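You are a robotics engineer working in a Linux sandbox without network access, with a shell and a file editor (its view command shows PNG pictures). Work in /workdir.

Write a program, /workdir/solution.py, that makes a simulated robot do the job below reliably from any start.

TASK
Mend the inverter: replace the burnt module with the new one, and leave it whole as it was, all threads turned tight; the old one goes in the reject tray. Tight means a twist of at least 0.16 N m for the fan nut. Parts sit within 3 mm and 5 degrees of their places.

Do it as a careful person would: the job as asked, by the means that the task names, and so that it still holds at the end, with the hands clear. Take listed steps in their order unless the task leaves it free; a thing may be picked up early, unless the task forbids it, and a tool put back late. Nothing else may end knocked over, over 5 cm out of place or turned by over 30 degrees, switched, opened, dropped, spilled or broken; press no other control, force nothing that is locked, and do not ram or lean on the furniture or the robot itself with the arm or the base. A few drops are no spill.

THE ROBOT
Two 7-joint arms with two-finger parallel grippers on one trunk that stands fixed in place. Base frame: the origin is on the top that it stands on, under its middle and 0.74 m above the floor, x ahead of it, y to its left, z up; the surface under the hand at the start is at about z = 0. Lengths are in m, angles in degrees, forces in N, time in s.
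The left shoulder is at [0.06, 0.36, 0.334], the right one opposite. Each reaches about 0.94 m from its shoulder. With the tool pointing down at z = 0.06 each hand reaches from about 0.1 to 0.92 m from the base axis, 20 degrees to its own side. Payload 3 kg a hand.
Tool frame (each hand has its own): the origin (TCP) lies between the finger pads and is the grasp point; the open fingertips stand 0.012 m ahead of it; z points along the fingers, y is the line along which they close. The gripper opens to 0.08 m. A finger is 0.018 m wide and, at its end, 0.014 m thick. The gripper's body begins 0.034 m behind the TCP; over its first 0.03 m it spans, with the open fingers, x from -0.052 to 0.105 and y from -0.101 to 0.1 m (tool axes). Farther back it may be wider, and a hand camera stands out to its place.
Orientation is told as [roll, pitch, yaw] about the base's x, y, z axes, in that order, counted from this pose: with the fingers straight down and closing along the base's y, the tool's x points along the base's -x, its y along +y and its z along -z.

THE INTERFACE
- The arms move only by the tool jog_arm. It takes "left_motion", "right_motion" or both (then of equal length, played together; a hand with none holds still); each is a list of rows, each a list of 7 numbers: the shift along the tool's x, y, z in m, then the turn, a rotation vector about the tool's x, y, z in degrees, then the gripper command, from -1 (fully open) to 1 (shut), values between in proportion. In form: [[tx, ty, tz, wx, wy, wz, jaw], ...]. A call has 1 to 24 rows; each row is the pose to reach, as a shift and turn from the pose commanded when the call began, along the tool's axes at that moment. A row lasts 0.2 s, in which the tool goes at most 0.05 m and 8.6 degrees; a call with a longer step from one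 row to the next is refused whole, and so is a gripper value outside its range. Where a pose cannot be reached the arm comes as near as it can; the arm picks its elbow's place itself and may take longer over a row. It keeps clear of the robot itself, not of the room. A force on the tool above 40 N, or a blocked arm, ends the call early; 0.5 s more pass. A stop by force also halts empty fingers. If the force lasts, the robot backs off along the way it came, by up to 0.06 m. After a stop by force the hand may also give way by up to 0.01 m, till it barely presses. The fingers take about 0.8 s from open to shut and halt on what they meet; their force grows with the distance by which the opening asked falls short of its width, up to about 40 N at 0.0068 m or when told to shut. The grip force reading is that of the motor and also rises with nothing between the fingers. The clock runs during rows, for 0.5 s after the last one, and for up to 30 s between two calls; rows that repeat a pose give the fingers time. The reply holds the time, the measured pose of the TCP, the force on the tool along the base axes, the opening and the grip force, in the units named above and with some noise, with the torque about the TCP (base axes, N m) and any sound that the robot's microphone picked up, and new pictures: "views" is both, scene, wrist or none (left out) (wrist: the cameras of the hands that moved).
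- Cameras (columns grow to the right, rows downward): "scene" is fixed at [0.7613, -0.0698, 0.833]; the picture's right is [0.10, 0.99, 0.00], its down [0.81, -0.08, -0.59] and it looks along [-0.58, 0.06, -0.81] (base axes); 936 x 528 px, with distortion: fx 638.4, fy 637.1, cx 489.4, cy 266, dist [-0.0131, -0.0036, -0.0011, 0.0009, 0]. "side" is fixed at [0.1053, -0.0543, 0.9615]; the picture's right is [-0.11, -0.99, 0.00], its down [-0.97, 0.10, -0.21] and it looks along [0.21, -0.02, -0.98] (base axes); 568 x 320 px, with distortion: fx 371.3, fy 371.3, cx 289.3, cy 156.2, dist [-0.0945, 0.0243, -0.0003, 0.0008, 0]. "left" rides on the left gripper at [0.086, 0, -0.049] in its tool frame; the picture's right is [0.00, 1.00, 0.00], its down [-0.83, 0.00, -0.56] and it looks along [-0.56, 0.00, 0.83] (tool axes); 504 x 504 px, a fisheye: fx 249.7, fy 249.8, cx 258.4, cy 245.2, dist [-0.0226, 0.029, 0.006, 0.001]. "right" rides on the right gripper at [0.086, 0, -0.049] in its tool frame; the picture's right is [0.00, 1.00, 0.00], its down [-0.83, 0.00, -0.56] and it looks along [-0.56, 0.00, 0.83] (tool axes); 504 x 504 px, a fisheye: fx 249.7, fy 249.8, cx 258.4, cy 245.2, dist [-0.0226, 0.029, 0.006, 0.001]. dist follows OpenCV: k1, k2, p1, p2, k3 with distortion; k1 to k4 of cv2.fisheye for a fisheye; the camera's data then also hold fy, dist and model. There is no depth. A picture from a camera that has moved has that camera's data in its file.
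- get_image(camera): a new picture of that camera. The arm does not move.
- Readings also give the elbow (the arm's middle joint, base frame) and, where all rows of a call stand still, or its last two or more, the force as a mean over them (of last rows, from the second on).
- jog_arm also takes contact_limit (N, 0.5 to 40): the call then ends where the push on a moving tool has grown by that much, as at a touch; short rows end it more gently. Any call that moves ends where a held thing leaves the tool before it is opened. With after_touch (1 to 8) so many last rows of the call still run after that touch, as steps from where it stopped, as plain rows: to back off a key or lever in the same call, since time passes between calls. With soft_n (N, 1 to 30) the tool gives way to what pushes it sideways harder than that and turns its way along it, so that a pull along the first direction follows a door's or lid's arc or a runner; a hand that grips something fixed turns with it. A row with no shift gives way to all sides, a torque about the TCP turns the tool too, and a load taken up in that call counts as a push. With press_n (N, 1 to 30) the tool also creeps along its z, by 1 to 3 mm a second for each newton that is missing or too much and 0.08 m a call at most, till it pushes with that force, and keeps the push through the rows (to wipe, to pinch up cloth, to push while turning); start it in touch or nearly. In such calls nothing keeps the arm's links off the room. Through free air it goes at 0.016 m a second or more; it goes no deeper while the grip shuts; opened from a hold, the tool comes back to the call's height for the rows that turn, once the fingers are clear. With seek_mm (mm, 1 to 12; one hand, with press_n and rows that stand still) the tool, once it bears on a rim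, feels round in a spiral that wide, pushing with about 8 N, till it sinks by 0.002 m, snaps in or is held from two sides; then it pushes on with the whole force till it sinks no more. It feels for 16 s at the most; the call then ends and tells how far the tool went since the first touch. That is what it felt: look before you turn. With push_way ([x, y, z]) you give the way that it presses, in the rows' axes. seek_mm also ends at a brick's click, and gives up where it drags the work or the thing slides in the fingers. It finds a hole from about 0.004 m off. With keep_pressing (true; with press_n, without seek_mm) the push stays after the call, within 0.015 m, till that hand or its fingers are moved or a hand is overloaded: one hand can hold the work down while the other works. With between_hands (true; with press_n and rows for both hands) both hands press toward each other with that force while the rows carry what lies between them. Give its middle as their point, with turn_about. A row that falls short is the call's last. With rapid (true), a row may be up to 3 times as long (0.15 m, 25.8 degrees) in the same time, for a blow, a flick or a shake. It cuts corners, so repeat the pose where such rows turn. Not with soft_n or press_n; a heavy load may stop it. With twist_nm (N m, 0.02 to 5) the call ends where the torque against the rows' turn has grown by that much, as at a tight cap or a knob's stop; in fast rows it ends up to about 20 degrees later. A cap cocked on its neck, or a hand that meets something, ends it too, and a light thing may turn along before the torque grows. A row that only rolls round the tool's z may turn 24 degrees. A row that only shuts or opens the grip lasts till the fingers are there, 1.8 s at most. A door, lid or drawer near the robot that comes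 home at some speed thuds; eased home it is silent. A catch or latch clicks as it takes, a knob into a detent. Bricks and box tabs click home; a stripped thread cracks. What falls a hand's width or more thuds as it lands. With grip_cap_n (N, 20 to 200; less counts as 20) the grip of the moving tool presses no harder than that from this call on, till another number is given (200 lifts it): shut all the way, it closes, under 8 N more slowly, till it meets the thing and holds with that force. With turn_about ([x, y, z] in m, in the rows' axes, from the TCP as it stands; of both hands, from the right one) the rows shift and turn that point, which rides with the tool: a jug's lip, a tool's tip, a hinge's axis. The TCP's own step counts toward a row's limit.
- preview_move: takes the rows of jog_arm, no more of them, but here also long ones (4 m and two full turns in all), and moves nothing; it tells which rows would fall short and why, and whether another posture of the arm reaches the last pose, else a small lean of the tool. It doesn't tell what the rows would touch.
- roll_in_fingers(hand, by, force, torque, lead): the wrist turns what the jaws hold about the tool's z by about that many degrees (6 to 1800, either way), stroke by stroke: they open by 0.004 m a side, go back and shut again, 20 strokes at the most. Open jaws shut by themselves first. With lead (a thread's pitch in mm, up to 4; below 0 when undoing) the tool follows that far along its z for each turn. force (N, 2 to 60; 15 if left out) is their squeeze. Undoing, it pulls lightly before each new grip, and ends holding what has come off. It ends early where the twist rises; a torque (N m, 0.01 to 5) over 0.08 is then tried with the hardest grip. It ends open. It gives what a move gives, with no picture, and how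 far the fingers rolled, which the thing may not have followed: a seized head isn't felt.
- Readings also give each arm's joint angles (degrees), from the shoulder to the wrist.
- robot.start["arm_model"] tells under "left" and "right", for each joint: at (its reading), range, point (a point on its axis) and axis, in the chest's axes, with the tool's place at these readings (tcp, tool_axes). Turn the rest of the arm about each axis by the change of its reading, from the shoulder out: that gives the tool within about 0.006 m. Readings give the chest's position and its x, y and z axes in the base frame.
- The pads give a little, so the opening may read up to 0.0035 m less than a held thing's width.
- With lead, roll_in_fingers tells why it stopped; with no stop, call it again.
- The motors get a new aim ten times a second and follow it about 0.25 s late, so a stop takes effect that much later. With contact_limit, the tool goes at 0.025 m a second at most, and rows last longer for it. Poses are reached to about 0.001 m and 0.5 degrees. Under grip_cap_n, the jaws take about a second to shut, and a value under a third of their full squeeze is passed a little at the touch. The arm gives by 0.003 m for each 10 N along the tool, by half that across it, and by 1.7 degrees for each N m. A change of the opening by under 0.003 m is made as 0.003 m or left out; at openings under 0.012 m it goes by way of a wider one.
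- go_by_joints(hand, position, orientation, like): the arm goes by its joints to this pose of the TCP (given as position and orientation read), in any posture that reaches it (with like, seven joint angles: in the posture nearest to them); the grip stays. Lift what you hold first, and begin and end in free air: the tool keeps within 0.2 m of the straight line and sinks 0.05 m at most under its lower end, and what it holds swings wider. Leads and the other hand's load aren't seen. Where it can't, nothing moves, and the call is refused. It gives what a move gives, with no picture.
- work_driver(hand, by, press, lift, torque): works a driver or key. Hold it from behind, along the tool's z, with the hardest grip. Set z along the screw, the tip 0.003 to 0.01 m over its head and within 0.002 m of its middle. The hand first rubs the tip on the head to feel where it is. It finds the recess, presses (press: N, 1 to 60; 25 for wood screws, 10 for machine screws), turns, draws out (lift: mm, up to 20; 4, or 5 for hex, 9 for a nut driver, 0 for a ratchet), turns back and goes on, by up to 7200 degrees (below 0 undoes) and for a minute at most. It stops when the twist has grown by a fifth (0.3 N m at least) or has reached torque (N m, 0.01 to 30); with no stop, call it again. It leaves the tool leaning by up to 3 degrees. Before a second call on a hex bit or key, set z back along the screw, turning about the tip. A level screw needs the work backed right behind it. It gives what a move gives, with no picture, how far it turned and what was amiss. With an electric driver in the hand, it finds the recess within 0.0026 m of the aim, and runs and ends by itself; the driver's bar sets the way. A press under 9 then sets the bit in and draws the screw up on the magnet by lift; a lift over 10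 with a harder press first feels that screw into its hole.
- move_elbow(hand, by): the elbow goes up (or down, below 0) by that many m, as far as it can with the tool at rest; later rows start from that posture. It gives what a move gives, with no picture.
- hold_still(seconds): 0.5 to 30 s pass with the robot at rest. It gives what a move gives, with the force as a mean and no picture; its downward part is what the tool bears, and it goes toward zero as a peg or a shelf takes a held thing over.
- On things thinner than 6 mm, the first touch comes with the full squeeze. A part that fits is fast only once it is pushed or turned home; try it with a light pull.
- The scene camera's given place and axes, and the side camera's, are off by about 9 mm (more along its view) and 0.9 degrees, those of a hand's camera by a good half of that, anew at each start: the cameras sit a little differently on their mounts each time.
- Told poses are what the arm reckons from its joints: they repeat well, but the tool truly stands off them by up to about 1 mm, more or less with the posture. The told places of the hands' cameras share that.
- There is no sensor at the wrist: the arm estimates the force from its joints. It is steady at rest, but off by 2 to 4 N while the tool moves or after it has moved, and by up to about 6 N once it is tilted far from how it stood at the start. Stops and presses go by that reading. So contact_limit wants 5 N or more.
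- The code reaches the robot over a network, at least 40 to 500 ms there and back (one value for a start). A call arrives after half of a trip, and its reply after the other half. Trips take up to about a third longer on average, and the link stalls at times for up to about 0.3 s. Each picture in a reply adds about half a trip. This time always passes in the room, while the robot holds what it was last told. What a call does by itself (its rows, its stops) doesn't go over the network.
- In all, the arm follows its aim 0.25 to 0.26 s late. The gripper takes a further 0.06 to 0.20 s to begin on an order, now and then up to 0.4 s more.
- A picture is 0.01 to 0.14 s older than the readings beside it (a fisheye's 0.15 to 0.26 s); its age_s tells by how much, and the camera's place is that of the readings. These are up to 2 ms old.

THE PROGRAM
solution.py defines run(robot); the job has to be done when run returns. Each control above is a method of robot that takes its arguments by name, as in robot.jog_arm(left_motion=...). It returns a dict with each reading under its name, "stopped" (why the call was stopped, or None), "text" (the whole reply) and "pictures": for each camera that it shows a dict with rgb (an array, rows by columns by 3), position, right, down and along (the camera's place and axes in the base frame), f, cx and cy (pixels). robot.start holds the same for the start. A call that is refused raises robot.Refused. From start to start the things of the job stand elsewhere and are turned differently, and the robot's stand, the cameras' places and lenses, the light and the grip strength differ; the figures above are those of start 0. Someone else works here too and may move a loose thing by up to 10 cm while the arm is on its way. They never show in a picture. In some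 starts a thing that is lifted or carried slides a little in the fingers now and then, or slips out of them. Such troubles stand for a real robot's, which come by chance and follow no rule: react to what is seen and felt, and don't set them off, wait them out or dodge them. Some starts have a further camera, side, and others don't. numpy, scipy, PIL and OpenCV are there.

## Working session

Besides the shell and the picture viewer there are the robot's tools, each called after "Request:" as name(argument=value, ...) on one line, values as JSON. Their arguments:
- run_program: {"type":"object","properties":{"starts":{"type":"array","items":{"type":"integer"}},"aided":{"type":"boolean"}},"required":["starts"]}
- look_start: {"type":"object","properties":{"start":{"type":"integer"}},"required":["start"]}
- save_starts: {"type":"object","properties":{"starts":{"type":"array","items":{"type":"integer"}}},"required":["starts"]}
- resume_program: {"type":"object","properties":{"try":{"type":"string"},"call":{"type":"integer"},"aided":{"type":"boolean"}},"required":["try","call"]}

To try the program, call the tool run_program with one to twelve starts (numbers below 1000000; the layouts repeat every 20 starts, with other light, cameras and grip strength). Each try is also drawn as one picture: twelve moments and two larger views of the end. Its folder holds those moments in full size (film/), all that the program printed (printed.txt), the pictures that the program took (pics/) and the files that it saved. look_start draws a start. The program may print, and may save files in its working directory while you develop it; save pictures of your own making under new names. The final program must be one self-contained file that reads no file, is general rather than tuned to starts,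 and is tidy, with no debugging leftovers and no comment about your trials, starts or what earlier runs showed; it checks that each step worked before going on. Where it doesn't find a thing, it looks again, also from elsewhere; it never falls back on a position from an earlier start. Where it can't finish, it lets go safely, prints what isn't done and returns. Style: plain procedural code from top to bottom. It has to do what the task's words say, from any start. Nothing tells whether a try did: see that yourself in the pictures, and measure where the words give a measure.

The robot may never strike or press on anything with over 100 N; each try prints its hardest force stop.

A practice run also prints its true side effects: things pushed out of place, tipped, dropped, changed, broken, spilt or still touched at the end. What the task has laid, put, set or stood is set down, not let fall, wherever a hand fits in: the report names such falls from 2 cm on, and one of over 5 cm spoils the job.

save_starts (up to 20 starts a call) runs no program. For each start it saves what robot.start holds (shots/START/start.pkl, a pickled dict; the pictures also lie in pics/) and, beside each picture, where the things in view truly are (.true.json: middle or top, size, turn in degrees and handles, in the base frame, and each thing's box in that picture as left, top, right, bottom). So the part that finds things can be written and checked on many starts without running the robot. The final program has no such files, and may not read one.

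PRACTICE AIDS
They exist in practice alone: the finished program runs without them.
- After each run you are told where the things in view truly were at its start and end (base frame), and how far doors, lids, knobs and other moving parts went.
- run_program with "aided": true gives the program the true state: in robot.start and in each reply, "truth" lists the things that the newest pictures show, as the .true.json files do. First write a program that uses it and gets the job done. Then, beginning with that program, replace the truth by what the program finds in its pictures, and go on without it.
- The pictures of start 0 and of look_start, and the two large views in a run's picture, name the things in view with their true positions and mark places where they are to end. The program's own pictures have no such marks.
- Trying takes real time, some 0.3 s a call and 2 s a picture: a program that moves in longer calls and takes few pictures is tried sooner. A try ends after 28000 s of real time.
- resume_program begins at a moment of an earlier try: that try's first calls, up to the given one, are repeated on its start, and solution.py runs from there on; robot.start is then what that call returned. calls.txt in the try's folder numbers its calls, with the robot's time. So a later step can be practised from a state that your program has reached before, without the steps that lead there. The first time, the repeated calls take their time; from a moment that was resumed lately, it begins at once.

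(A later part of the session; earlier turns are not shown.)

Request:
run_program(starts=[0,1,2,10,16,17], aided=true)

```text
start 0: the program ran to its end; ended at 502 s after 264 calls; force stops 0; side effects: none; picture: runs/021_start0/film.png
truly, at the start (base frame, m): finned heat sink middle [0.304, 0.045, 0.06], turned -90.0 degrees; fan bracket middle [0.304, 0.045, 0.084], turned -90.0 degrees; new module middle [0.272, -0.096, 0.021], turned -20.0 degrees; fan nut middle [0.304, 0.107, 0.085], turned -90.0 degrees; fan nut middle [0.304, -0.017, 0.085], turned -90.0 degrees; burnt module middle [0.304, 0.045, 0.035], turned -90.0 degrees; reject tray top [0.287, -0.27, 0.012], turned -90.0 degrees; inverter leaflet middle [0.615, 0.004, 0.133], turned -94.0 degrees; inverter chassis middle [0.322, 0.045, 0.047], turned -90.0 degrees; repair kit board middle [0.327, 0.045, 0.006], turned -90.0 degrees; reject tray middle [0.287, -0.27, 0.023], turned -90.0 degrees
truly, at the end (base frame, m): finned heat sink middle [0.36, 0.239, 0.023], turned -90.0 degrees; fan bracket middle [0.38, 0.39, 0.017], turned -1.0 degrees; new module middle [0.345, -0.092, 0.018], turned 1.0 degrees; fan nut middle [0.211, 0.049, 0.015], turned -67.0 degrees; fan nut middle [0.209, -0.02, 0.015], turned -104.0 degrees; burnt module middle [0.288, -0.272, 0.022], turned -90.0 degrees; reject tray top [0.287, -0.27, 0.012], turned -90.0 degrees; inverter chassis middle [0.322, 0.044, 0.047], turned -90.0 degrees; repair kit board middle [0.327, 0.045, 0.006], turned -90.0 degrees; inverter leaflet middle [0.615, 0.004, 0.133], turned -94.0 degrees; reject tray middle [0.287, -0.27, 0.023], turned -90.0 degrees
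Mishap: there is no free spot for the fan bracket
Mishap: there is no free spot for the fan bracket
Mishap: there is no free spot for the fan bracket
Mishap: something is in the way of the right nut
Mishap: the burnt module did not stay where it was put
Mishap: there is no room to take the burnt module
Mishap: there is no room to take the burnt module
Mishap: there is no room to take the burnt module
Mishap: there is no room to take the burnt module
Not done: put the burnt module in the reject tray; fit the new module; fit the heat sink; fit the fan bracket; screw on the left nut; screw on the right nut; tighten the nuts; check the inverter
time 501.7

start 1: the program ran to its end; ended at 449 s after 262 calls; force stops 0; side effects: none; picture: runs/021_start1/film.png
truly, at the start (base frame, m): finned heat sink middle [0.354, -0.055, 0.06], turned -90.0 degrees; fan bracket middle [0.354, -0.055, 0.084], turned -90.0 degrees; new module middle [0.251, -0.041, 0.018], turned 100.0 degrees; fan nut middle [0.354, 0.007, 0.085], turned -90.0 degrees; fan nut middle [0.354, -0.117, 0.085], turned -90.0 degrees; burnt module middle [0.354, -0.055, 0.035], turned -90.0 degrees; reject tray top [0.337, -0.37, 0.012], turned -90.0 degrees; inverter leaflet middle [0.671, -0.05, 0.133], turned -94.0 degrees; inverter chassis middle [0.372, -0.055, 0.047], turned -90.0 degrees; repair kit board middle [0.377, -0.055, 0.006], turned -90.0 degrees; reject tray middle [0.337, -0.37, 0.023], turned -90.0 degrees
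truly, at the end (base frame, m): finned heat sink middle [0.35, 0.14, 0.023], turned -90.0 degrees; fan bracket middle [0.42, -0.25, 0.017], turned -45.0 degrees; new module middle [0.251, -0.041, 0.018], turned 100.0 degrees; fan nut middle [0.26, -0.18, 0.015], turned -146.0 degrees; fan nut middle [0.26, 0.072, 0.015], turned -147.0 degrees; burnt module middle [0.337, -0.373, 0.022], turned -90.0 degrees; reject tray top [0.337, -0.37, 0.012], turned -90.0 degrees; inverter chassis middle [0.372, -0.055, 0.047], turned -90.0 degrees; repair kit board middle [0.377, -0.055, 0.006], turned -90.0 degrees; inverter leaflet middle [0.671, -0.05, 0.133], turned -94.0 degrees; reject tray middle [0.337, -0.37, 0.023], turned -90.0 degrees
Mishap: the burnt module is nowhere to be seen
Mishap: the burnt module is nowhere to be seen
Mishap: the burnt module is nowhere to be seen
Mishap: the burnt module is nowhere to be seen
Mishap: the burnt module is nowhere to be seen
Not done: put the burnt module in the reject tray; fit the new module; fit the heat sink; fit the fan bracket; screw on the left nut; screw on the right nut; tighten the nuts; check the inverter
time 449.1

start 2: the program ran to its end; ended at 134 s after 77 calls; force stops 0; side effects: none; picture: runs/021_start2/film.png
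truly, at the start (base frame, m): finned heat sink middle [0.254, 0.045, 0.06], turned -90.0 degrees; fan bracket middle [0.254, 0.045, 0.084], turned -90.0 degrees; new module middle [0.113, -0.096, 0.015], turned 163.0 degrees; fan nut middle [0.254, 0.107, 0.085], turned -90.0 degrees; fan nut middle [0.254, -0.017, 0.085], turned -90.0 degrees; burnt module middle [0.254, 0.045, 0.035], turned -90.0 degrees; reject tray top [0.237, -0.27, 0.012], turned -90.0 degrees; circuit board middle [0.875, 0.372, 0.118], turned 179.0 degrees; inverter leaflet middle [0.556, -0.028, 0.133], turned -91.0 degrees
truly, at the end (base frame, m): finned heat sink middle [0.254, 0.045, 0.06], turned -90.0 degrees; fan bracket middle [0.254, 0.045, 0.084], turned -90.0 degrees; new module middle [0.113, -0.096, 0.015], turned 163.0 degrees; fan nut middle [0.254, 0.107, 0.085], turned -90.0 degrees; fan nut middle [0.254, -0.017, 0.085], turned -90.0 degrees; burnt module middle [0.254, 0.045, 0.035], turned -90.0 degrees; reject tray top [0.237, -0.27, 0.012], turned -90.0 degrees; inverter chassis middle [0.272, 0.045, 0.047], turned -90.0 degrees; repair kit board middle [0.277, 0.045, 0.006], turned -90.0 degrees; inverter leaflet middle [0.556, -0.028, 0.133], turned -91.0 degrees; reject tray middle [0.237, -0.27, 0.023], turned -90.0 degrees
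Mishap: there is no free spot for the fan bracket
Mishap: there is no free spot for the fan bracket
Mishap: there is no free spot for the fan bracket
Mishap: there is no free spot for the fan bracket
Mishap: there is no free spot for the fan bracket
Not done: find the parts; take off the left nut; take off the right nut; take off the fan bracket; take off the heat sink; put the burnt module in the reject tray; fit the new module; fit the heat sink; fit the fan bracket; screw on the left nut; screw on the right nut; tighten the nuts; check the inverter
time 134.0

start 10: the program ran to its end; ended at 501 s after 257 calls; force stops 0; side effects: none; picture: runs/021_start10/film.png
truly, at the start (base frame, m): finned heat sink middle [0.254, 0.045, 0.06], turned -90.0 degrees; fan bracket middle [0.254, 0.045, 0.084], turned -90.0 degrees; new module middle [0.136, 0.02, 0.018], turned -119.0 degrees; fan nut middle [0.254, 0.107, 0.085], turned -90.0 degrees; fan nut middle [0.254, -0.017, 0.085], turned -90.0 degrees; burnt module middle [0.254, 0.045, 0.035], turned -90.0 degrees; reject tray top [0.237, -0.27, 0.012], turned -90.0 degrees; inverter leaflet middle [0.562, 0.02, 0.133], turned -84.0 degrees; inverter chassis middle [0.272, 0.045, 0.047], turned -90.0 degrees; repair kit board middle [0.277, 0.045, 0.006], turned -90.0 degrees
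truly, at the end (base frame, m): finned heat sink middle [0.35, 0.209, 0.023], turned -45.0 degrees; fan bracket middle [0.328, -0.12, 0.017], turned 0.0 degrees; new module middle [0.136, 0.02, 0.018], turned -119.0 degrees; fan nut middle [0.158, -0.079, 0.015], turned -149.0 degrees; fan nut middle [0.398, -0.031, 0.015], turned -48.0 degrees; burnt module middle [0.239, -0.273, 0.022], turned -91.0 degrees; reject tray top [0.237, -0.27, 0.012], turned -90.0 degrees; inverter chassis middle [0.272, 0.045, 0.047], turned -90.0 degrees; repair kit board middle [0.277, 0.045, 0.006], turned -90.0 degrees; inverter leaflet middle [0.562, 0.02, 0.133], turned -84.0 degrees; reject tray middle [0.237, -0.27, 0.023], turned -90.0 degrees
Mishap: the burnt module is nowhere to be seen
Mishap: the burnt module is nowhere to be seen
Mishap: the burnt module is nowhere to be seen
Mishap: the burnt module is nowhere to be seen
Mishap: the burnt module is nowhere to be seen
Not done: put the burnt module in the reject tray; fit the new module; fit the heat sink; fit the fan bracket; screw on the left nut; screw on the right nut; tighten the nuts; check the inverter
time 500.4

start 16: the program ran to its end; ended at 148 s after 79 calls; force stops 0; side effects: none; picture: runs/021_start16/film.png
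truly, at the start (base frame, m): finned heat sink middle [0.354, -0.005, 0.06], turned -90.0 degrees; fan bracket middle [0.354, -0.005, 0.084], turned -90.0 degrees; new module middle [0.216, -0.083, 0.015], turned -89.0 degrees; fan nut middle [0.354, 0.057, 0.085], turned -90.0 degrees; fan nut middle [0.354, -0.067, 0.085], turned -90.0 degrees; burnt module middle [0.354, -0.005, 0.035], turned -90.0 degrees; reject tray top [0.337, -0.32, 0.012], turned -90.0 degrees; inverter leaflet middle [0.65, 0.03, 0.133], turned -90.0 degrees; reject tray middle [0.337, -0.32, 0.023], turned -90.0 degrees; inverter chassis middle [0.372, -0.005, 0.047], turned -90.0 degrees; repair kit board middle [0.377, -0.005, 0.006], turned -90.0 degrees
truly, at the end (base frame, m): finned heat sink middle [0.354, -0.005, 0.06], turned -90.0 degrees; fan bracket middle [0.354, -0.005, 0.084], turned -90.0 degrees; new module middle [0.216, -0.083, 0.015], turned -89.0 degrees; fan nut middle [0.354, 0.057, 0.085], turned -90.0 degrees; fan nut middle [0.354, -0.067, 0.085], turned -90.0 degrees; burnt module middle [0.354, -0.005, 0.035], turned -90.0 degrees; reject tray top [0.337, -0.32, 0.012], turned -90.0 degrees; inverter chassis middle [0.372, -0.005, 0.047], turned -90.0 degrees; repair kit board middle [0.377, -0.005, 0.006], turned -90.0 degrees; inverter leaflet middle [0.65, 0.03, 0.133], turned -90.0 degrees; reject tray middle [0.337, -0.32, 0.023], turned -90.0 degrees
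Mishap: there is no free spot for the fan bracket
Mishap: there is no free spot for the fan bracket
Mishap: there is no free spot for the fan bracket
Mishap: there is no free spot for the fan bracket
Mishap: there is no free spot for the fan bracket
Not done: find the parts; take off the left nut; take off the right nut; take off the fan bracket; take off the heat sink; put the burnt module in the reject tray; fit the new module; fit the heat sink; fit the fan bracket; screw on the left nut; screw on the right nut; tighten the nuts; check the inverter
time 147.5

start 17: the program ran to its end; ended at 499 s after 309 calls; force stops 0; side effects: none; picture: runs/021_start17/film.png
truly, at the start (base frame, m): finned heat sink middle [0.254, -0.055, 0.06], turned -90.0 degrees; fan bracket middle [0.254, -0.055, 0.084], turned -90.0 degrees; new module middle [0.13, -0.222, 0.018], turned -23.0 degrees; fan nut middle [0.254, 0.007, 0.085], turned -90.0 degrees; fan nut middle [0.254, -0.117, 0.085], turned -90.0 degrees; burnt module middle [0.254, -0.055, 0.035], turned -90.0 degrees; reject tray top [0.237, -0.37, 0.012], turned -90.0 degrees; inverter leaflet middle [0.561, -0.023, 0.133], turned -94.0 degrees; reject tray middle [0.237, -0.37, 0.023], turned -90.0 degrees; inverter chassis middle [0.272, -0.055, 0.047], turned -90.0 degrees
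truly, at the end (base frame, m): finned heat sink middle [0.3, 0.14, 0.023], turned -90.0 degrees; fan bracket middle [0.32, -0.22, 0.017], turned 0.0 degrees; new module middle [0.13, -0.222, 0.018], turned -23.0 degrees; fan nut middle [0.16, -0.081, 0.015], turned -47.0 degrees; fan nut middle [0.16, -0.15, 0.015], turned -42.0 degrees; burnt module middle [0.389, 0.09, 0.018], turned 0.0 degrees; reject tray top [0.237, -0.37, 0.012], turned -90.0 degrees; inverter leaflet middle [0.561, -0.023, 0.133], turned -94.0 degrees; inverter chassis middle [0.271, -0.055, 0.047], turned -90.0 degrees; repair kit board middle [0.277, -0.055, 0.006], turned -90.0 degrees
Mishap: the reject tray is out of reach
Mishap: the reject tray is out of reach
Mishap: the reject tray is out of reach
Mishap: the reject tray is out of reach
Mishap: the reject tray is out of reach
Not done: put the burnt module in the reject tray; fit the new module; fit the heat sink; fit the fan bracket; screw on the left nut; screw on the right nut; tighten the nuts; check the inverter
time 498.8
```

```bash
cd /workdir; cut -c1-210 runs/021_start0/log.txt | head -150
```

```text
>> survey []
1 t1 jog n2 [521.6, 187.1, 360.1] [0.0, 0.0, 0.0] F[-1.4, 0.5, -0.5] T-0.07 w80.0 0.1 [15,-11,5,126,1,64,20] 
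2 t2 jog n0 [521.7, 187.0, 359.7] [0.1, 0.0, 0.0] F[-1.5, 0.6, -0.4] T-0.07 w80.0 0.1 [15,-11,5,126,1,64,20] 
3 t5 jog n0 [521.6, 187.0, 359.8] [0.0, 0.0, 0.0] F[0.2, 1.2, 0.3] T-0.02 w80.0 0.0 [15,-11,5,126,1,64,20] 
4 t8 jog n9 [360.1, -0.3, 330.2] [0.2, 29.8, -0.1] F[0.2, 1.1, -0.5] T0.13 w80.0 0.0 [26,0,16,118,19,86,36] 
  shot 1
  see chassis 0.4 True [0.8, 0.8, 0.8, 0.8] [300.9, 48.7, -3.9] y0.3 t0.1 err [-3.1, 3.9, -3.9] yaw 0.0 tilt 0 3.9s
>> calibrate []
6 t14 jog n7 [299.9, 48.5, 170.3] [-0.3, 0.3, 30.1] F[-1.1, 1.3, 0.9] T0.07 w80.0 0.1 [26,-10,28,157,10,32,75] 
  shot 2
8 t21 jog n24 [301.3, 48.6, 170.4] [-0.4, 0.2, -144.6] F[-0.7, -1.1, 0.1] T-0.06 w80.0 0.1 [43,-9,10,157,2,33,-94] 
9 t23 jog n10 [300.5, 48.4, 169.9] [0.1, 0.0, 150.0] F[-0.1, 1.0, 0.5] T-0.08 w80.0 0.1 [49,-9,3,157,1,32,-158] 
  shot 3
11 t28 jog n18 [300.8, 48.7, 169.4] [0.0, 0.0, -89.5] F[-1.9, -0.3, 0.9] T-0.09 w80.0 0.0 [37,-9,16,157,5,32,-41] 
  shot 4
  shot 5
  see chassis 0.016 True [0.89, 0.89, 0.89] [303.9, 45.1, 0.2] y0.3 t0.0 err [-0.1, 0.1, 0.2] yaw 0.0 tilt 0 0.3s
  see reject tray 0.4 True [0.99, 0.99, 0.97, 0.96] [287.9, -271.4, 19.9] y0.1 t0.9 err [0.9, -1.4, -3.1] yaw 0.0 tilt 0 1.0s
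  see new module 0.4 True [0.92, 0.92, 0.91, 0.89] [272.0, -95.0, 20.6] y69.3 t6.1 err [0.0, 1.0, -0.4] yaw 70.0 tilt 8 0.8s
>> free_spot ['heat sink']
  preview ['every row is in reach']
<< free_spot [370.0, 250.0, 23.0] y0.0 t0.0
>> free_spot ['fan bracket']
!! free_spot there is no free spot for the fan bracket
!! survey there is no free spot for the fan bracket
>> withdraw []
15 t33 jog n1 [300.8, 48.7, 169.4] [0.0, 0.0, -89.6] F[-1.9, -0.3, 0.8] T-0.08 w80.0 0.1 [37,-9,16,157,5,32,-41] 
>> survey []
16 t35 jog n5 [301.2, 49.5, 360.0] [0.0, -0.1, -89.6] F[-0.8, -1.0, -0.2] T0.1 w80.0 0.0 [39,-29,12,143,6,66,-43] 
17 t36 jog n0 [301.5, 49.3, 360.4] [0.0, 0.0, -89.6] F[-0.8, 0.6, 1.5] T0.24 w80.0 0.0 [39,-29,12,143,6,66,-43] 
18 t37 jog n0 [301.5, 49.3, 360.4] [0.0, 0.0, -89.6] F[-0.8, 0.6, 1.5] T0.25 w80.0 0.0 [39,-29,12,143,6,66,-43] 
19 t41 jog n14 [359.2, -0.6, 329.5] [-0.1, 30.1, -0.2] F[0.6, -0.2, -1.1] T-0.04 w80.0 0.1 [25,0,17,118,20,86,36] 
  shot 6
  see chassis 0.016 True [0.93, 0.93, 0.93] [303.4, 45.7, 0.1] y0.2 t0.1 err [-0.6, 0.7, 0.1] yaw 0.0 tilt 0 0.3s
>> calibrate []
21 t44 jog n7 [304.0, 46.1, 170.4] [0.2, 0.0, 30.0] F[-1.8, 0.3, -0.1] T0.09 w80.0 0.1 [25,-9,29,156,8,33,76] 
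  shot 7
23 t50 jog n24 [303.4, 45.9, 169.6] [0.2, 0.3, -144.9] F[0.3, -0.5, 0.2] T0.05 w80.0 0.1 [42,-8,11,156,2,32,-94] 
24 t53 jog n10 [303.9, 45.4, 170.4] [0.1, 0.0, 150.3] F[-0.9, 0.8, -0.6] T-0.07 w80.0 0.0 [48,-8,4,156,1,32,-158] 
  shot 8
26 t58 jog n17 [303.3, 45.4, 169.6] [0.0, 0.0, -89.9] F[-0.1, -0.1, -0.8] T0.0 w80.0 0.0 [36,-9,17,156,5,32,-41] 
  shot 9
  shot 10
  see chassis 0.016 True [0.88, 0.88, 0.88] [303.8, 45.1, 0.0] y0.3 t0.1 err [-0.1, 0.1, 0.0] yaw 0.0 tilt 0 0.2s
  see reject tray 0.016 True [0.99, 0.97, 0.97] [288.3, -270.9, 19.6] y0.7 t1.0 err [1.3, -0.9, -3.4] yaw 0.0 tilt 0 0.1s
  see new module 0.016 True [0.92, 0.92, 0.91] [271.8, -94.0, 22.7] y68.7 t6.6 err [-0.2, 2.0, 1.7] yaw 70.0 tilt 8 0.1s
>> free_spot ['heat sink']
  preview ['every row is in reach']
<< free_spot [370.0, 250.0, 23.0] y0.0 t0.0
>> free_spot ['fan bracket']
!! free_spot there is no free spot for the fan bracket
!! survey there is no free spot for the fan bracket
>> withdraw []
30 t61 jog n1 [303.3, 45.3, 169.6] [0.0, 0.0, -90.0] F[0.0, -0.1, -0.9] T-0.01 w80.0 0.1 [36,-9,17,156,5,32,-41] 
>> survey []
31 t62 jog n5 [303.4, 46.0, 360.5] [0.0, -0.1, -89.9] F[0.2, -1.0, 0.7] T-0.09 w80.0 0.1 [38,-29,13,142,7,66,-44] 
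32 t63 jog n0 [303.4, 45.7, 360.2] [0.0, 0.0, -89.9] F[0.3, -0.6, 1.3] T-0.12 w80.0 0.0 [38,-28,13,142,7,66,-44] 
33 t64 jog n0 [303.4, 45.7, 360.2] [0.0, 0.0, -89.9] F[0.3, -0.6, 1.3] T-0.12 w80.0 0.1 [38,-28,13,142,7,66,-44] 
34 t68 jog n14 [360.5, 0.5, 330.5] [0.1, 30.0, -0.1] F[0.0, -0.8, -1.1] T-0.2 w80.0 0.0 [23,0,19,118,19,86,36] 
  shot 11
  see chassis 0.016 True [0.91, 0.91, 0.91] [303.4, 46.0, 0.1] y0.2 t0.1 err [-0.6, 1.0, 0.1] yaw 0.0 tilt 0 0.4s
>> calibrate []
36 t71 jog n7 [302.6, 45.5, 169.8] [-0.2, 0.4, 30.2] F[-0.8, 0.9, -0.2] T0.06 w80.0 0.0 [23,-10,31,156,10,32,75] 
  shot 12
38 t77 jog n24 [302.7, 45.4, 169.5] [-0.1, 0.4, -145.0] F[-0.3, -1.2, 0.8] T-0.09 w80.0 0.0 [40,-8,13,156,3,32,-94] 
39 t80 jog n10 [303.7, 46.2, 170.0] [-0.2, 0.1, 150.4] F[-0.3, 0.5, -0.3] T-0.06 w80.0 0.0 [46,-8,6,156,1,32,-158] 
  shot 13
41 t84 jog n17 [303.5, 45.8, 170.1] [-0.4, 0.0, -89.8] F[-0.5, -1.1, 0.1] T0.04 w80.0 0.3 [34,-9,18,156,6,33,-42] 
  shot 14
  shot 15
  see chassis 0.016 True [0.87, 0.87, 0.87] [304.0, 45.1, -0.0] y0.3 t0.0 err [-0.0, 0.1, -0.0] yaw 0.0 tilt 0 0.3s
  see reject tray 0.016 True [0.99, 0.99, 0.99] [288.0, -270.9, 19.7] y0.4 t0.8 err [1.0, -0.9, -3.3] yaw 0.0 tilt 0 0.1s
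  see new module 0.016 True [0.89, 0.89, 0.89] [272.1, -94.0, 24.0] y69.0 t7.7 err [0.1, 2.0, 3.0] yaw 70.0 tilt 8 0.1s
>> free_spot ['heat sink']
  preview ['every row is in reach']
<< free_spot [370.0, 250.0, 23.0] y0.0 t0.0
>> free_spot ['fan bracket']
!! free_spot there is no free spot for the fan bracket
!! survey there is no free spot for the fan bracket
>> withdraw []
45 t88 jog n1 [303.5, 45.8, 170.1] [-0.4, 0.0, -89.9] F[-0.5, -1.1, 0.2] T0.04 w80.0 0.1 [34,-9,18,156,6,32,-42] 
>> survey []
46 t89 jog n5 [302.7, 46.9, 360.2] [-0.3, -0.1, -89.9] F[-0.1, -0.7, 0.3] T-0.13 w80.0 0.1 [38,-29,13,142,7,66,-44] 
47 t90 jog n0 [302.8, 46.8, 359.9] [-0.4, 0.0, -89.9] F[0.7, -0.8, 0.5] T-0.09 w80.0 0.1 [38,-28,13,142,7,66,-44] 
48 t91 jog n0 [302.8, 46.8, 359.9] [-0.4, 0.0, -89.9] F[0.6, -0.8, 0.6] T-0.09 w80.0 0.1 [38,-28,13,142,7,66,-44] 
49 t95 jog n14 [360.4, -0.6, 330.1] [0.0, 30.0, -0.2] F[1.6, -0.2, -1.2] T0.22 w80.0 0.2 [24,0,18,118,20,86,36] 
  shot 16
  see chassis 0.016 True [0.91, 0.91, 0.91] [303.6, 45.8, 0.1] y0.2 t0.1 err [-0.4, 0.8, 0.1] yaw 0.0 tilt 0 0.3s
>> calibrate []
51 t98 jog n7 [303.6, 46.1, 170.6] [-0.2, -0.3, 30.2] F[0.7, 1.1, 0.0] T0.06 w80.0 0.0 [23,-10,31,156,9,32,76] 
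  shot 17
53 t104 jog n24 [303.1, 45.0, 170.0] [0.0, -0.2, -144.8] F[-0.4, -1.0, 1.2] T0.04 w80.0 0.0 [41,-8,12,156,4,32,-95] 
54 t107 jog n10 [304.5, 45.9, 169.8] [0.1, -0.2, 150.2] F[-1.5, -1.2, -0.7] T0.08 w80.0 0.2 [46,-8,6,156,2,32,-159] 
  shot 18
56 t112 jog n17 [303.7, 46.1, 169.7] [0.1, 0.0, -90.2] F[0.4, 0.6, 0.0] T0.04 w80.0 0.0 [35,-9,18,156,5,32,-42] 
  shot 19
  shot 20
  see chassis 0.016 True [0.85, 0.85, 0.85] [304.0, 45.0, -0.1] y0.4 t0.0 err [-0.1, 0.1, -0.1] yaw 0.0 tilt 0 0.3s
  see reject tray 0.016 True [0.99, 0.97, 0.97] [288.5, -271.1, 18.7] y0.5 t0.8 err [1.5, -1.1, -4.3] yaw 0.0 tilt 0 0.1s
  see new module 0.016 True [0.96, 0.93, 0.91] [273.1, -93.4, 25.3] y69.9 t7.4 err [1.1, 2.6, 4.3] yaw 70.0 tilt 8 0.0s
>> free_spot ['heat sink']
  preview ['every row is in reach']
<< free_spot [360.0, 240.0, 23.0] y0.0 t0.0
>> free_spot ['fan bracket']
  preview ['every row is in reach']
<< free_spot [380.0, 390.0, 17.0] y90.0 t0.0
>> free_spot ['left nut']
  preview ['every row is in reach']
<< free_spot [210.0, 50.0, 15.0] y90.0 t0.0
>> free_spot ['right nut']
  preview ['every row is in reach']
<< free_spot [370.0, -90.0, 15.0] y0.0 t0.0
>> take_off ['left nut']
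63 t120 jog n20 [303.1, 107.0, 140.4] [0.1, 0.1, 129.1] F[-0.2, -0.2, -0.2] T0.08 w35.0 0.1 [48,-10,-3,165,-1,25,-184] 
  shot 21
  see chassis 0.016 True [0.89, 0.89, 0.89] [304.4, 45.0, -0.0] y0.5 t0.1 err [0.5, 0.1, -0.0] yaw 0.0 tilt 0 0.3s
  see left nut 0.008 True [1.0, 1.0, 0.23] [304.0, 107.1, 85.0] y1.0 t0.1 err [-0.0, 0.1, -0.0] yaw 0.0 tilt 0 0.0s
65 t122 jog n5 [303.8, 106.9, 122.5] [-0.1, -0.2, 129.5] F[0.2, -0.4, -0.7] T0.05 w35.0 0.0 [48,-6,-2,165,-1,22,-184] 
  shot 22
  see chassis 0.016 True [0.9, 0.9, 0.9] [304.4, 45.0, -0.0] y0.5 t0.1 err [0.5, 0.1, -0.1] yaw 0.0 tilt 0 0.3s
  see left nut 0.008 True [0.98, 0.98, 0.26] [304.1, 107.1, 84.9] y0.0 t0.2 err [0.1, 0.1, -0.1] yaw 0.0 tilt 0 0.0s
67 t124 jog n2 [303.7, 107.0, 122.4] [0.2, 0.1, 128.5] F[-0.2, -0.1, 0.7] T-0.08 w35.0 0.0 [49,-6,-3,165,0,21,-185] 
68 t125 jog n2 [304.7, 107.2, 122.6] [-0.2, -0.2, 128.5] F[1.0, 0.0, 0.8] T0.13 w35.0 0.1 [48,-6,-3,165,-1,22,-185] 
69 t126 jog n2 [304.0, 107.6, 122.8] [-0.1, 0.2, 128.5] F[-0.4, -2.1, -0.2] T-0.08 w35.0 0.1 [48,-6,-3,165,-1,21,-185] 
70 t128 jog n4 [304.0, 106.9, 111.7] [-0.1, 0.2, 128.6] F[0.7, 0.2, -1.1] T0.2 w35.0 0.1 [48,-4,-2,165,-1,19,-185] 
71 t130 jog n11 [304.3, 107.1, 92.8] [0.2, -0.2, 128.6] F[0.5, 0.0, 0.3] T0.19 w35.0 0.0 [49,0,-3,164,1,15,-186] 
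72 t132 jog n1 [304.2, 107.0, 92.9] [0.2, -0.1, 128.5] F[-0.1, -0.4, -0.2] T0.1 w23.0 31.6 [49,0,-2,164,1,15,-186] 
73 t135 jog n12 [303.9, 106.8, 93.4] [0.0, 0.2, 48.9] F[-1.2, 0.7, 4.7] T0.1 w23.0 31.4 [46,0,0,165,1,15,94] 
74 t136 jog n1 [304.0, 106.7, 92.4] [0.0, 0.2, 48.8] F[1.7, -0.4, 0.0] T0.09 w33.9 0.0 [46,0,0,165,1,15,94] 
75 t139 jog n12 [304.0, 106.9, 93.2] [0.3, -0.3, 128.2] F[0.8, -0.8, 1.1] T0.12 w33.9 0.0 [39,0,7,164,1,16,-186] 
76 t141 jog n1 [304.2, 106.9, 93.2] [0.2, -0.3, 128.5] F[0.6, -0.4, 0.5] T0.07 w21.8 30.8 [39,0,7,164,1,16,-186] 
77 t144 jog n12 [304.2, 107.0, 94.0] [0.0, 0.0, 48.5] F[-0.7, -1.5, -1.2] T-0.14 w21.8 31.0 [37,0,9,165,0,15,94] 
78 t145 jog n1 [304.2, 107.0, 93.9] [0.1, 0.1, 48.6] F[-0.4, 0.3, -0.9] T-0.08 w34.7 0.0 [37,0,9,165,0,15,94] 
79 t148 jog n12 [304.3, 107.0, 93.4] [0.0, 0.0, 128.0] F[0.2, -0.3, 0.0] T-0.18 w34.7 0.1 [33,0,13,165,0,15,-186] 
80 t150 jog n1 [304.3, 106.9, 93.6] [0.0, -0.1, 128.4] F[-0.4, 1.1, -0.6] T0.0 w22.6 30.7 [33,0,13,165,0,15,-186] 
81 t153 jog n12 [304.2, 106.9, 94.2] [0.0, 0.1, 48.7] F[-0.1, -0.5, -0.9] T-0.05 w22.4 30.7 [32,0,14,165,0,15,94] 
82 t154 jog n1 [304.2, 106.9, 94.1] [0.0, 0.1, 48.6] F[0.8, -0.3, -0.4] T-0.09 w34.4 0.0 [32,0,14,165,0,15,94] 
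83 t157 jog n12 [304.4, 106.8, 94.7] [0.3, -0.2, 128.1] F[-0.5, -0.1, -0.6] T-0.06 w34.4 0.2 [30,0,16,164,1,16,-187] 
84 t159 jog n1 [304.3, 106.9, 94.7] [0.3, -0.2, 128.5] F[-1.1, -0.3, -1.0] T-0.04 w23.0 31.5 [30,0,16,164,1,16,-186] 
85 t162 jog n12 [304.1, 106.8, 95.3] [0.1, 0.0, 49.0] F[0.8, 2.0, 2.3] T-0.02 w23.0 32.1 [28,0,18,165,0,16,95] 
86 t163 jog n1 [304.2, 107.0, 94.2] [0.1, 0.0, 48.5] F[0.2, -0.8, -0.6] T0.15 w34.1 0.0 [28,0,18,165,0,15,95] 
87 t166 jog n12 [304.3, 106.8, 94.4] [0.0, -0.1, 128.0] F[-0.3, -0.5, 0.1] T0.04 w34.1 0.1 [27,0,19,165,0,15,-186] 
88 t167 jog n1 [304.5, 106.6, 95.6] [0.0, 0.0, 128.4] F[-0.4, 0.4, 2.8] T-0.02 w23.0 31.4 [28,0,19,165,0,16,-186] 
89 t170 jog n12 [304.0, 106.9, 96.2] [-0.1, 0.2, 48.7] F[-0.4, -3.1, 3.5] T-0.11 w23.0 30.9 [26,0,20,165,1,16,94] 
90 t172 jog n1 [303.9, 106.9, 96.2] [-0.1, 0.2, 48.9] F[0.4, -1.1, 1.3] T-0.03 w33.9 0.0 [26,0,20,165,1,16,94] 
91 t175 jog n12 [304.4, 107.0, 95.1] [0.2, -0.1, 128.2] F[0.8, -0.2, 1.9] T-0.02 w33.9 0.1 [27,0,19,164,1,16,-187] 
92 t177 jog n1 [304.3, 106.8, 95.3] [0.1, -0.1, 128.5] F[1.6, -1.3, 0.3] T0.0 w22.1 30.7 [27,0,19,164,1,16,-186] 
93 t180 jog n12 [303.8, 106.6, 96.2] [0.0, 0.1, 48.7] F[-0.8, -3.5, -1.1] T0.07 w21.8 30.5 [24,0,22,165,1,16,94] 
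>> holds_on []
94 t181 jog n1 [303.8, 106.6, 96.3] [0.0, 0.2, 49.0] F[1.3, -5.4, -11.4] T-0.03 w21.8 30.1 [24,0,22,165,1,16,94] 
```

View /workdir/runs/021_start0/film.png

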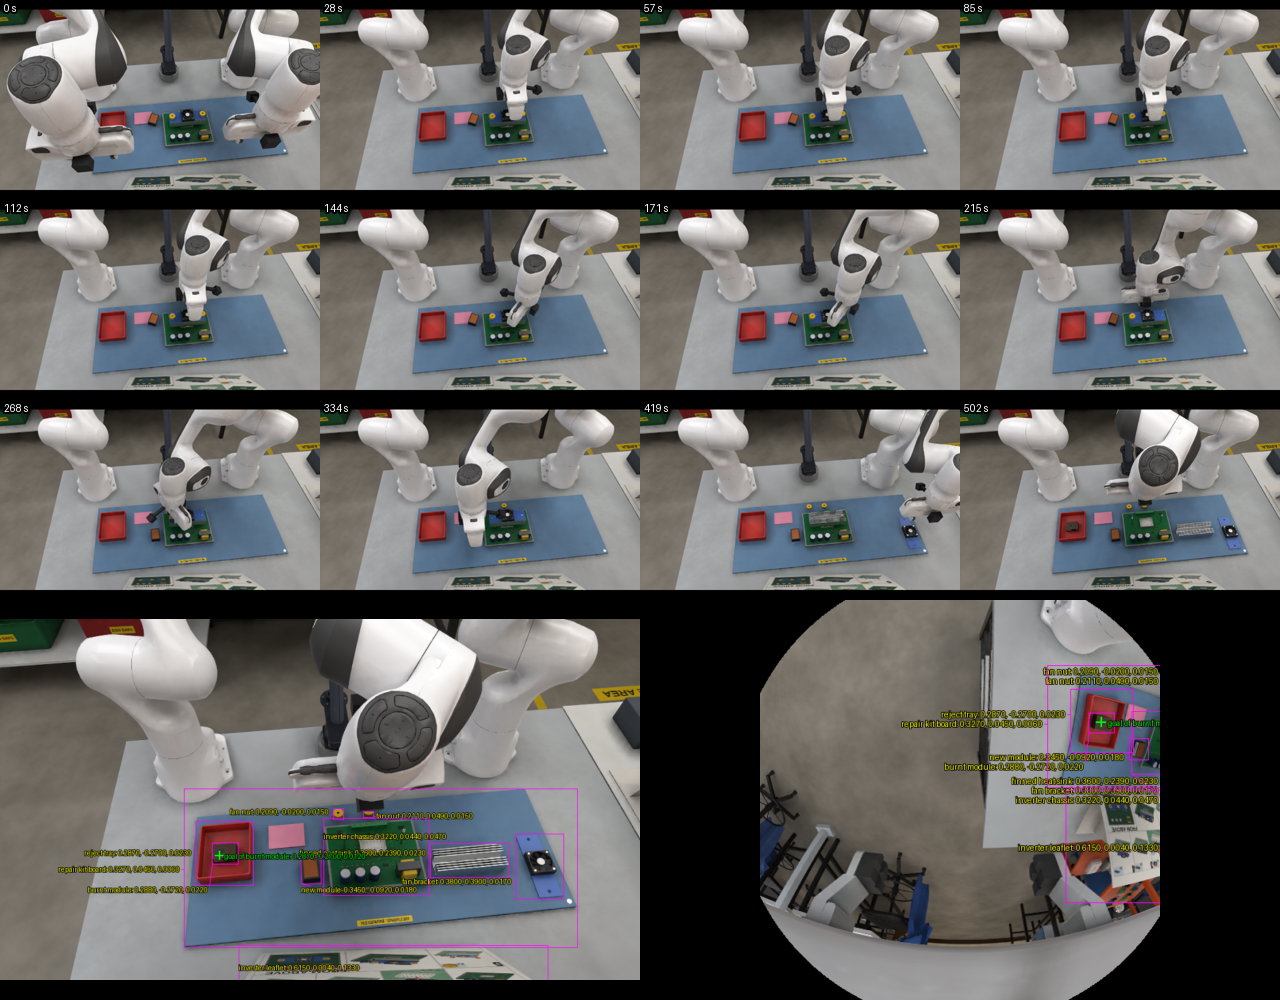

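```bash
cd /workdir; cat > dev/lg.sh <<'E'
#!/bin/bash
# usage: lg.sh run [from] [to]  -- condensed log
grep -v "jog n1[23] \|  preview \['every\|  shot\|holds_on" /workdir/runs/$1/log.txt | sed -n "${2:-1},${3:-9999}p" | sed "s/\[[-0-9,]*\] *$//; s/'stopped: the push on the tool grew[^']*'/TOUCH/" | cut -c1-${W:-200}
E
chmod +x dev/lg.sh; grep -n "take_off \['right\|reject \[" runs/021_start0/log.txt; dev/lg.sh 021_start0 | grep -v " jog n1 " | sed -n '/holds_on/,$p;/lay_aside/p' | head -0; dev/lg.sh 021_start0 | grep -v " jog n1 " | sed -n '100,215p'
```

```text
185:>> take_off ['right nut']
268:>> take_off ['right nut']
358:>> reject ['burnt module']
391:>> reject ['burnt module']
397:>> reject ['burnt module']
403:>> reject ['burnt module']
409:>> reject ['burnt module']
111 t210 jog n8 [210.2, 49.8, 139.7] [0.0, 0.0, 0.0] F[1.4, -0.4, -0.8] T-0.09 w21.8 28.7 
  inhand left nut True [0.69, 0.69, 0.69, 0.66] slide [0.2, 0.6, 0.3] [0.0, 0.0, 0.0] [209.6, 50.0, 132.5] y90.0 t0.0 err [-0.4, -0.0, 0.5] yaw 23.0 tilt 0
113 t215 jog n22 [210.8, 49.7, 37.3] [0.0, 0.0, 0.1] F[1.3, -0.4, -0.5] T-0.15 w21.8 28.4 
116 t221 jog n4 [211.0, 49.7, 42.4] [0.0, 0.0, 0.1] F[-0.5, 0.2, -0.4] T-0.01 w35.7 0.0 
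117 t223 jog n6 [209.8, 49.7, 140.2] [0.0, 0.0, 0.1] F[-0.5, -0.3, -0.6] T-0.03 w35.7 0.0 
  see left nut 0.016 True [0.95, 0.93, 0.28] [210.7, 49.6, 14.8] y90.1 t0.1 err [-0.3, 0.6, -0.2] yaw 23.0 tilt 0 0.0s
>> take_off ['right nut']
119 t229 jog n24 [279.7, 1.1, 139.5] [0.1, 0.1, -176.6] F[0.1, 0.1, -0.2] T-0.07 w35.7 0.2 
120 t231 jog n10 [305.2, -16.5, 140.4] [0.2, 0.0, 118.5] F[-0.1, 0.3, -0.6] T0.13 w35.7 0.1 
  see chassis 0.016 True [0.95, 0.95, 0.95] [303.6, 45.2, 0.1] y0.6 t0.0 err [-0.4, 0.3, 0.1] yaw 0.0 tilt 0 0.3s
  see right nut 0.008 True [0.95, 0.93, 0.21] [304.3, -17.1, 85.2] y1.0 t0.1 err [0.3, -0.1, 0.2] yaw 0.0 tilt 0 0.0s
122 t234 jog n5 [304.4, -17.5, 123.0] [-0.2, 0.2, 118.5] F[1.1, -0.4, 0.0] T0.13 w35.7 0.0 
  see chassis 0.016 True [0.94, 0.94, 0.94] [303.8, 45.1, 0.1] y0.5 t0.1 err [-0.3, 0.2, 0.1] yaw 0.0 tilt 0 0.3s
  see right nut 0.008 True [0.81, 0.81, 0.21] [304.4, -17.2, 85.1] y1.0 t0.1 err [0.4, -0.2, 0.1] yaw 0.0 tilt 0 0.0s
124 t236 jog n2 [304.5, -17.5, 122.5] [0.2, -0.1, 118.5] F[-0.6, -0.6, 0.0] T0.01 w35.7 0.0 
125 t237 jog n4 [303.1, -17.2, 112.0] [-0.2, 0.1, 118.5] F[0.4, 0.9, 0.0] T-0.12 w35.7 0.0 
126 t240 jog n11 [305.4, -17.2, 93.5] [0.2, -0.1, 118.5] F[0.2, -0.2, -0.2] T0.18 w35.7 0.0 
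163 t317 jog n5 [304.8, -17.2, 109.8] [0.1, 0.2, 38.3] F[0.5, -0.3, 0.1] T-0.08 w22.7 31.2 
164 t318 jog n3 [305.0, -16.8, 139.6] [0.1, 0.2, 38.4] F[0.3, 0.0, -1.2] T0.07 w22.7 31.6 
>> free_spot ['right nut']
<< free_spot [370.0, -90.0, 15.0] y0.0 t0.0
>> set_down 
166 t323 jog n19 [369.8, -90.1, 140.1] [0.2, 0.2, -89.7] F[0.7, 1.0, -0.1] T0.1 w22.7 31.6 
  inhand right nut True [0.78, 0.78, 0.78, 0.78] slide [-0.0, -1.0, -1.4] [-0.0, 0.0, -0.0] [369.8, -91.0, 131.2] y0.3 t0.3 err [-0.2, -1.0, -0.8] yaw 237.0 tilt 1
168 t329 jog n22 [370.7, -89.9, 43.3] [0.1, 0.2, -90.2] F[0.1, 0.0, 1.2] T-0.11 w22.6 31.5 [65,30,-8,126,10,24,-42] ["stopped in row 22 (left hand): the force on the tool changed by as much as was ask
!! set_down something is in the way of the right nut
!! take_off something is in the way of the right nut
>> withdraw 
169 t334 jog n21 [370.4, -89.0, 139.5] [0.1, 0.2, -90.2] F[1.0, -0.7, -0.3] T0.05 w22.6 30.9 
>> free_spot ['right nut']
<< free_spot [210.0, -20.0, 15.0] y90.0 t0.0
>> set_down 
171 t338 jog n14 [209.0, -20.8, 140.0] [-0.1, 0.2, -0.4] F[0.7, -0.4, 2.3] T0.09 w22.6 32.2 
  inhand right nut True [0.8, 0.8, 0.8, 0.79] slide [0.6, -0.8, -1.5] [-0.0, 0.0, 0.0] [209.8, -20.2, 131.0] y89.6 t0.2 err [0.8, 0.8, -1.0] yaw -33.0 tilt 1
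173 t343 jog n22 [209.2, -20.3, 39.1] [-0.1, -0.2, 0.5] F[0.8, -0.1, 0.8] T-0.18 w22.6 31.3 
176 t349 jog n4 [209.4, -20.5, 42.8] [-0.1, -0.2, 0.0] F[-0.5, -0.7, 0.8] T-0.22 w36.6 0.0 
177 t351 jog n6 [209.5, -21.2, 140.5] [0.0, -0.2, 0.0] F[-0.2, 1.2, 0.4] T-0.08 w36.6 0.0 
  see right nut 0.016 True [0.95, 0.95, 0.93] [209.8, -20.0, 14.1] y90.0 t0.2 err [0.8, -0.0, -0.9] yaw -33.0 tilt 0 0.0s
>> take_off ['right nut']
>> choose_grasp ['right nut']
<< choose_grasp [0.0, 0.0, 7.5] y0.0 t180.0
  see right nut 0.016 True [0.98, 0.98, 0.95] [209.9, -19.9, 14.0] y90.0 t0.2 err [0.9, 0.1, -1.0] yaw -33.0 tilt 0 0.0s
181 t356 jog n19 [210.3, -19.4, 51.3] [0.1, 0.3, 0.0] F[-0.6, -0.9, 0.0] T0.01 w33.6 0.0 
  see right nut 0.016 True [0.98, 0.95, 0.23] [209.5, -20.1, 14.9] y90.0 t0.2 err [0.5, -0.1, -0.1] yaw -33.0 tilt 0 0.0s
183 t358 jog n2 [208.7, -20.4, 52.2] [0.0, -0.2, -0.1] F[0.7, 1.0, 0.3] T0.01 w33.6 0.0 
184 t359 jog n2 [209.7, -20.4, 52.3] [0.0, -0.2, 0.0] F[0.3, -0.1, -0.6] T0.0 w33.6 0.1 
185 t360 jog n4 [210.0, -19.2, 43.1] [0.0, 0.3, -0.1] F[-0.4, -0.7, 1.0] T0.07 w33.6 0.1 
188 t367 jog n6 [209.5, -20.2, 34.4] [0.0, -0.2, -0.1] F[0.1, -0.5, 0.5] T0.02 w22.6 30.2 
189 t369 jog n7 [209.9, -20.6, 139.7] [0.0, -0.2, 0.0] F[-1.1, -0.6, 0.8] T-0.2 w22.6 30.6 
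>> free_spot ['right nut']
<< free_spot [210.0, -20.0, 15.0] y90.0 t0.0
>> set_down 
  inhand right nut True [0.78, 0.78, 0.78, 0.75] slide [0.1, 0.2, -0.0] [0.0, 0.0, 0.0] [209.7, -20.5, 132.2] y90.0 t0.2 err [-0.3, 0.5, 0.2] yaw -14.0 tilt 1
192 t375 jog n22 [209.8, -19.9, 37.3] [0.0, -0.2, 0.0] F[0.1, 0.8, 0.6] T0.07 w22.6 30.2 
193 t378 jog n11 [209.4, -20.3, 22.7] [0.1, 0.3, -0.1] F[1.5, -0.7, -0.3] T0.12 w22.6 31.2 [78,21,-6,151,17,8,56] ["stopped in row 9 (left hand): the force on the tool changed by as much as was asked;
195 t380 jog n3 [209.8, -20.2, 42.3] [0.1, 0.3, -0.1] F[0.3, 0.0, -0.4] T-0.2 w36.5 0.1 
196 t382 jog n6 [210.3, -19.7, 140.6] [0.1, 0.3, 0.0] F[0.9, 0.4, 0.6] T-0.09 w36.5 0.1 
  see right nut 0.016 True [0.93, 0.93, 0.91] [210.1, -20.5, 14.3] y90.0 t0.2 err [1.1, -0.5, -0.7] yaw -14.0 tilt 0 0.0s
>> take_off ['fan bracket']
  see chassis 0.016 True [0.87, 0.87, 0.87] [304.8, 44.8, -0.2] y0.7 t0.1 err [0.8, 1.0, -0.2] yaw 0.0 tilt 0 0.2s
  see fan bracket 0.008 True [0.89, 0.88, 0.88] [304.8, 44.5, 83.6] y0.7 t0.3 err [-0.2, 0.5, -0.4] yaw 0.0 tilt 0 0.1s
200 t388 jog n5 [305.0, 44.4, 122.0] [-0.2, 0.2, -89.4] F[-0.4, 0.2, -0.8] T0.05 w65.4 0.1 
  see chassis 0.016 True [0.87, 0.86, 0.86] [304.5, 44.5, 0.0] y0.6 t0.0 err [0.5, 0.7, 0.0] yaw 0.0 tilt 0 0.3s
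  see fan bracket 0.008 True [0.95, 0.95, 0.95] [304.6, 44.3, 83.8] y0.5 t0.2 err [-0.4, 0.3, -0.2] yaw 0.0 tilt 0 0.1s
202 t390 jog n2 [305.0, 44.4, 122.0] [-0.2, 0.2, -89.4] F[-0.5, 0.5, -0.8] T0.05 w65.4 0.0 
203 t392 jog n2 [303.8, 43.7, 122.2] [0.2, -0.4, -89.4] F[0.2, -1.0, 0.2] T-0.03 w65.4 0.0 
204 t393 jog n2 [304.9, 44.5, 123.0] [0.3, 0.1, -89.4] F[-1.4, 0.8, 0.1] T-0.09 w65.4 0.0 
205 t394 jog n4 [305.0, 44.3, 111.9] [-0.2, 0.2, -89.4] F[0.5, 0.0, 0.4] T0.18 w65.4 0.1 
206 t397 jog n11 [303.7, 43.8, 92.6] [-0.2, 0.2, -89.4] F[0.4, 1.2, 1.3] T-0.05 w65.4 0.0 
208 t401 jog n5 [304.0, 44.3, 104.5] [-0.2, 0.2, -89.8] F[0.3, -0.8, -1.6] T0.01 w49.4 39.8 
209 t402 jog n3 [304.0, 44.3, 140.2] [-0.1, 0.0, -89.8] F[0.8, 0.0, -0.3] T-0.14 w49.4 40.0 
>> free_spot ['fan bracket']
<< free_spot [380.0, 390.0, 17.0] y90.0 t0.0
>> set_down 
  inhand fan bracket True [0.77, 0.77, 0.76, 0.76] slide [0.1, 0.3, -0.4] [-0.1, -0.2, 0.7] [378.6, 390.5, 129.9] y90.8 t0.0 err [0.6, 0.5, -0.1] yaw 90.0 tilt 0
213 t411 jog n21 [380.9, 389.5, 40.9] [0.1, 0.1, -0.4] F[-0.2, -0.2, -0.9] T0.25 w49.4 39.8 
216 t417 jog n4 [380.7, 390.3, 45.1] [-0.4, 0.1, -0.9] F[-0.5, 0.5, -0.8] T0.04 w63.5 0.0 
217 t419 jog n6 [380.7, 390.5, 140.5] [-0.3, 0.1, -0.9] F[-1.1, 0.1, -1.3] T-0.04 w63.5 0.1 
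218 t420 jog n3 [379.9, 390.9, 179.8] [-0.3, 0.1, -0.9] F[1.3, 1.0, -1.1] T-0.1 w63.5 0.1 
219 t422 go_ n0 [380.0, 391.0, 179.7] [-0.2, 0.1, -0.9] F[0.0, 0.4, 1.4] T0.06 w63.5 0.1 
  see fan bracket 0.016 True [0.97, 0.97, 0.33] [378.5, 390.2, 15.6] y89.7 t0.6 err [-0.5, 0.2, -1.4] yaw 89.0 tilt 0 0.1s
>> take_off ['heat sink']
  see chassis 0.016 True [0.86, 0.86, 0.86] [304.4, 44.2, 0.3] y0.7 t0.0 err [0.4, 0.4, 0.3] yaw 0.0 tilt 0 0.3s
  see heat sink 0.008 True [0.95, 0.95, 0.84] [304.4, 44.5, 61.0] y0.6 t0.3 err [-0.6, 0.5, 1.0] yaw 0.0 tilt 0 0.2s
223 t430 jog n9 [305.0, 44.6, 102.8] [0.1, 0.0, -89.3] F[0.4, 0.5, 0.6] T0.05 w66.6 0.2 
  see chassis 0.016 True [0.9, 0.9, 0.9] [304.9, 44.5, 0.2] y0.7 t0.1 err [0.8, 0.7, 0.2] yaw 0.0 tilt 0 0.2s
  see heat sink 0.008 True [0.95, 0.95, 0.86] [304.8, 44.8, 60.7] y0.6 t0.2 err [-0.2, 0.8, 0.7] yaw 0.0 tilt 0 0.1s
225 t432 jog n4 [304.9, 44.6, 93.0] [-0.4, 0.1, -89.4] F[0.7, -0.4, 0.6] T0.06 w66.6 0.1 
228 t441 jog n16 [304.5, 45.7, 114.0] [0.1, 0.0, -89.3] F[-0.7, -0.6, -3.3] T-0.2 w49.8 39.7 
229 t442 jog n3 [304.1, 45.2, 140.0] [0.1, 0.0, -89.3] F[1.0, -0.3, -2.5] T-0.09 w49.8 39.4 
>> free_spot ['heat sink']
<< free_spot [360.0, 240.0, 23.0] y0.0 t0.0
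>> set_down 
231 t445 jog n7 [361.2, 240.0, 139.6] [0.1, -0.1, -90.3] F[-0.2, -2.1, -1.5] T-0.06 w49.8 40.7 
  inhand heat sink True [0.91, 0.91, 0.91, 0.91] slide [-0.0, -0.0, -0.1] [0.1, -0.0, 0.0] [361.2, 239.9, 127.5] y-0.3 t0.1 err [0.2, -0.1, 0.5] yaw -1.0 tilt 0
233 t450 jog n19 [360.6, 239.9, 50.0] [0.1, -0.2, -89.9] F[-0.9, 0.2, -2.6] T0.01 w49.8 40.0 
234 t452 jog n11 [359.8, 239.9, 35.7] [0.1, -0.1, -89.9] F[0.8, 0.1, -3.3] T-0.13 w49.8 39.9 [20,12,1,167,-3,0,-66] ["stopped in row 10 (left hand): the force on the tool changed by as much as was ask
236 t455 jog n4 [359.7, 239.7, 55.7] [0.1, -0.1, -89.8] F[-0.5, -0.1, -1.9] T-0.1 w63.8 0.1 
237 t457 jog n6 [359.5, 240.1, 140.1] [0.1, -0.1, -89.9] F[-0.3, -0.1, -1.3] T-0.31 w63.8 0.1 
  see heat sink 0.016 True [0.98, 0.98, 0.76] [359.6, 239.9, 23.6] y0.2 t0.5 err [-0.4, 0.9, 0.6] yaw 0.0 tilt 0 0.1s
>> reject ['burnt module']
239 t460 jog n7 [304.3, 43.9, 140.0] [-0.3, 0.2, -89.3] F[-1.0, -1.3, 0.2] T-0.06 w51.8 0.1 
  see chassis 0.016 True [0.92, 0.91, 0.91] [304.6, 44.3, -0.0] y0.8 t0.1 err [0.6, 0.4, 0.0] yaw 0.0 tilt 0 0.2s
241 t464 jog n14 [305.1, 44.8, 78.9] [0.1, -0.3, -89.4] F[-0.6, 0.0, -0.1] T0.0 w51.8 0.0 
  see chassis 0.016 True [0.93, 0.93, 0.93] [304.9, 44.5, 0.1] y0.7 t0.1 err [0.9, 0.7, 0.1] yaw 0.0 tilt 0 0.3s
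243 t465 jog n2 [305.2, 44.6, 79.0] [0.1, 0.2, -89.4] F[0.6, -0.7, 0.9] T-0.18 w51.8 0.0 
244 t467 jog n4 [304.0, 43.7, 69.1] [0.1, 0.2, -89.4] F[0.4, -0.4, 0.6] T0.01 w51.8 0.0 
247 t474 jog n5 [305.6, 44.9, 61.1] [-0.5, -0.2, -89.3] F[-0.1, -0.2, 0.3] T-0.12 w35.2 40.1 [32,13,17,155,-14,13,-27] ['heard: pop']
248 t476 jog n5 [304.8, 45.5, 139.9] [-0.5, -0.2, -89.4] F[-0.3, 0.5, -1.2] T-0.24 w35.2 39.6 
250 t479 jog n11 [289.9, -271.5, 140.3] [0.0, -0.1, -89.2] F[0.2, -0.3, -0.1] T0.02 w35.2 40.0 
  see reject tray 0.016 True [0.91, 0.89, 0.49] [287.6, -270.3, 22.4] y0.5 t0.2 err [0.6, -0.3, -0.6] yaw 0.0 tilt 0 0.1s
>> set_down 
252 t484 jog n20 [289.3, -270.9, 47.0] [0.2, 0.0, -89.5] F[0.4, -0.6, -0.8] T-0.09 w35.2 39.5 
255 t489 jog n4 [288.9, -271.9, 56.6] [0.2, -0.1, -89.4] F[-0.7, -0.9, -0.4] T-0.11 w49.3 0.0 
256 t491 jog n6 [288.6, -271.1, 140.2] [0.2, -0.1, -89.4] F[-0.9, -1.6, -1.3] T0.02 w49.3 0.1 
  see burnt module 0.016 False [0.66, 0.63, 0.53]  err [0.8, -0.2, 0.7] yaw 0.0 tilt 0 0.1s
```

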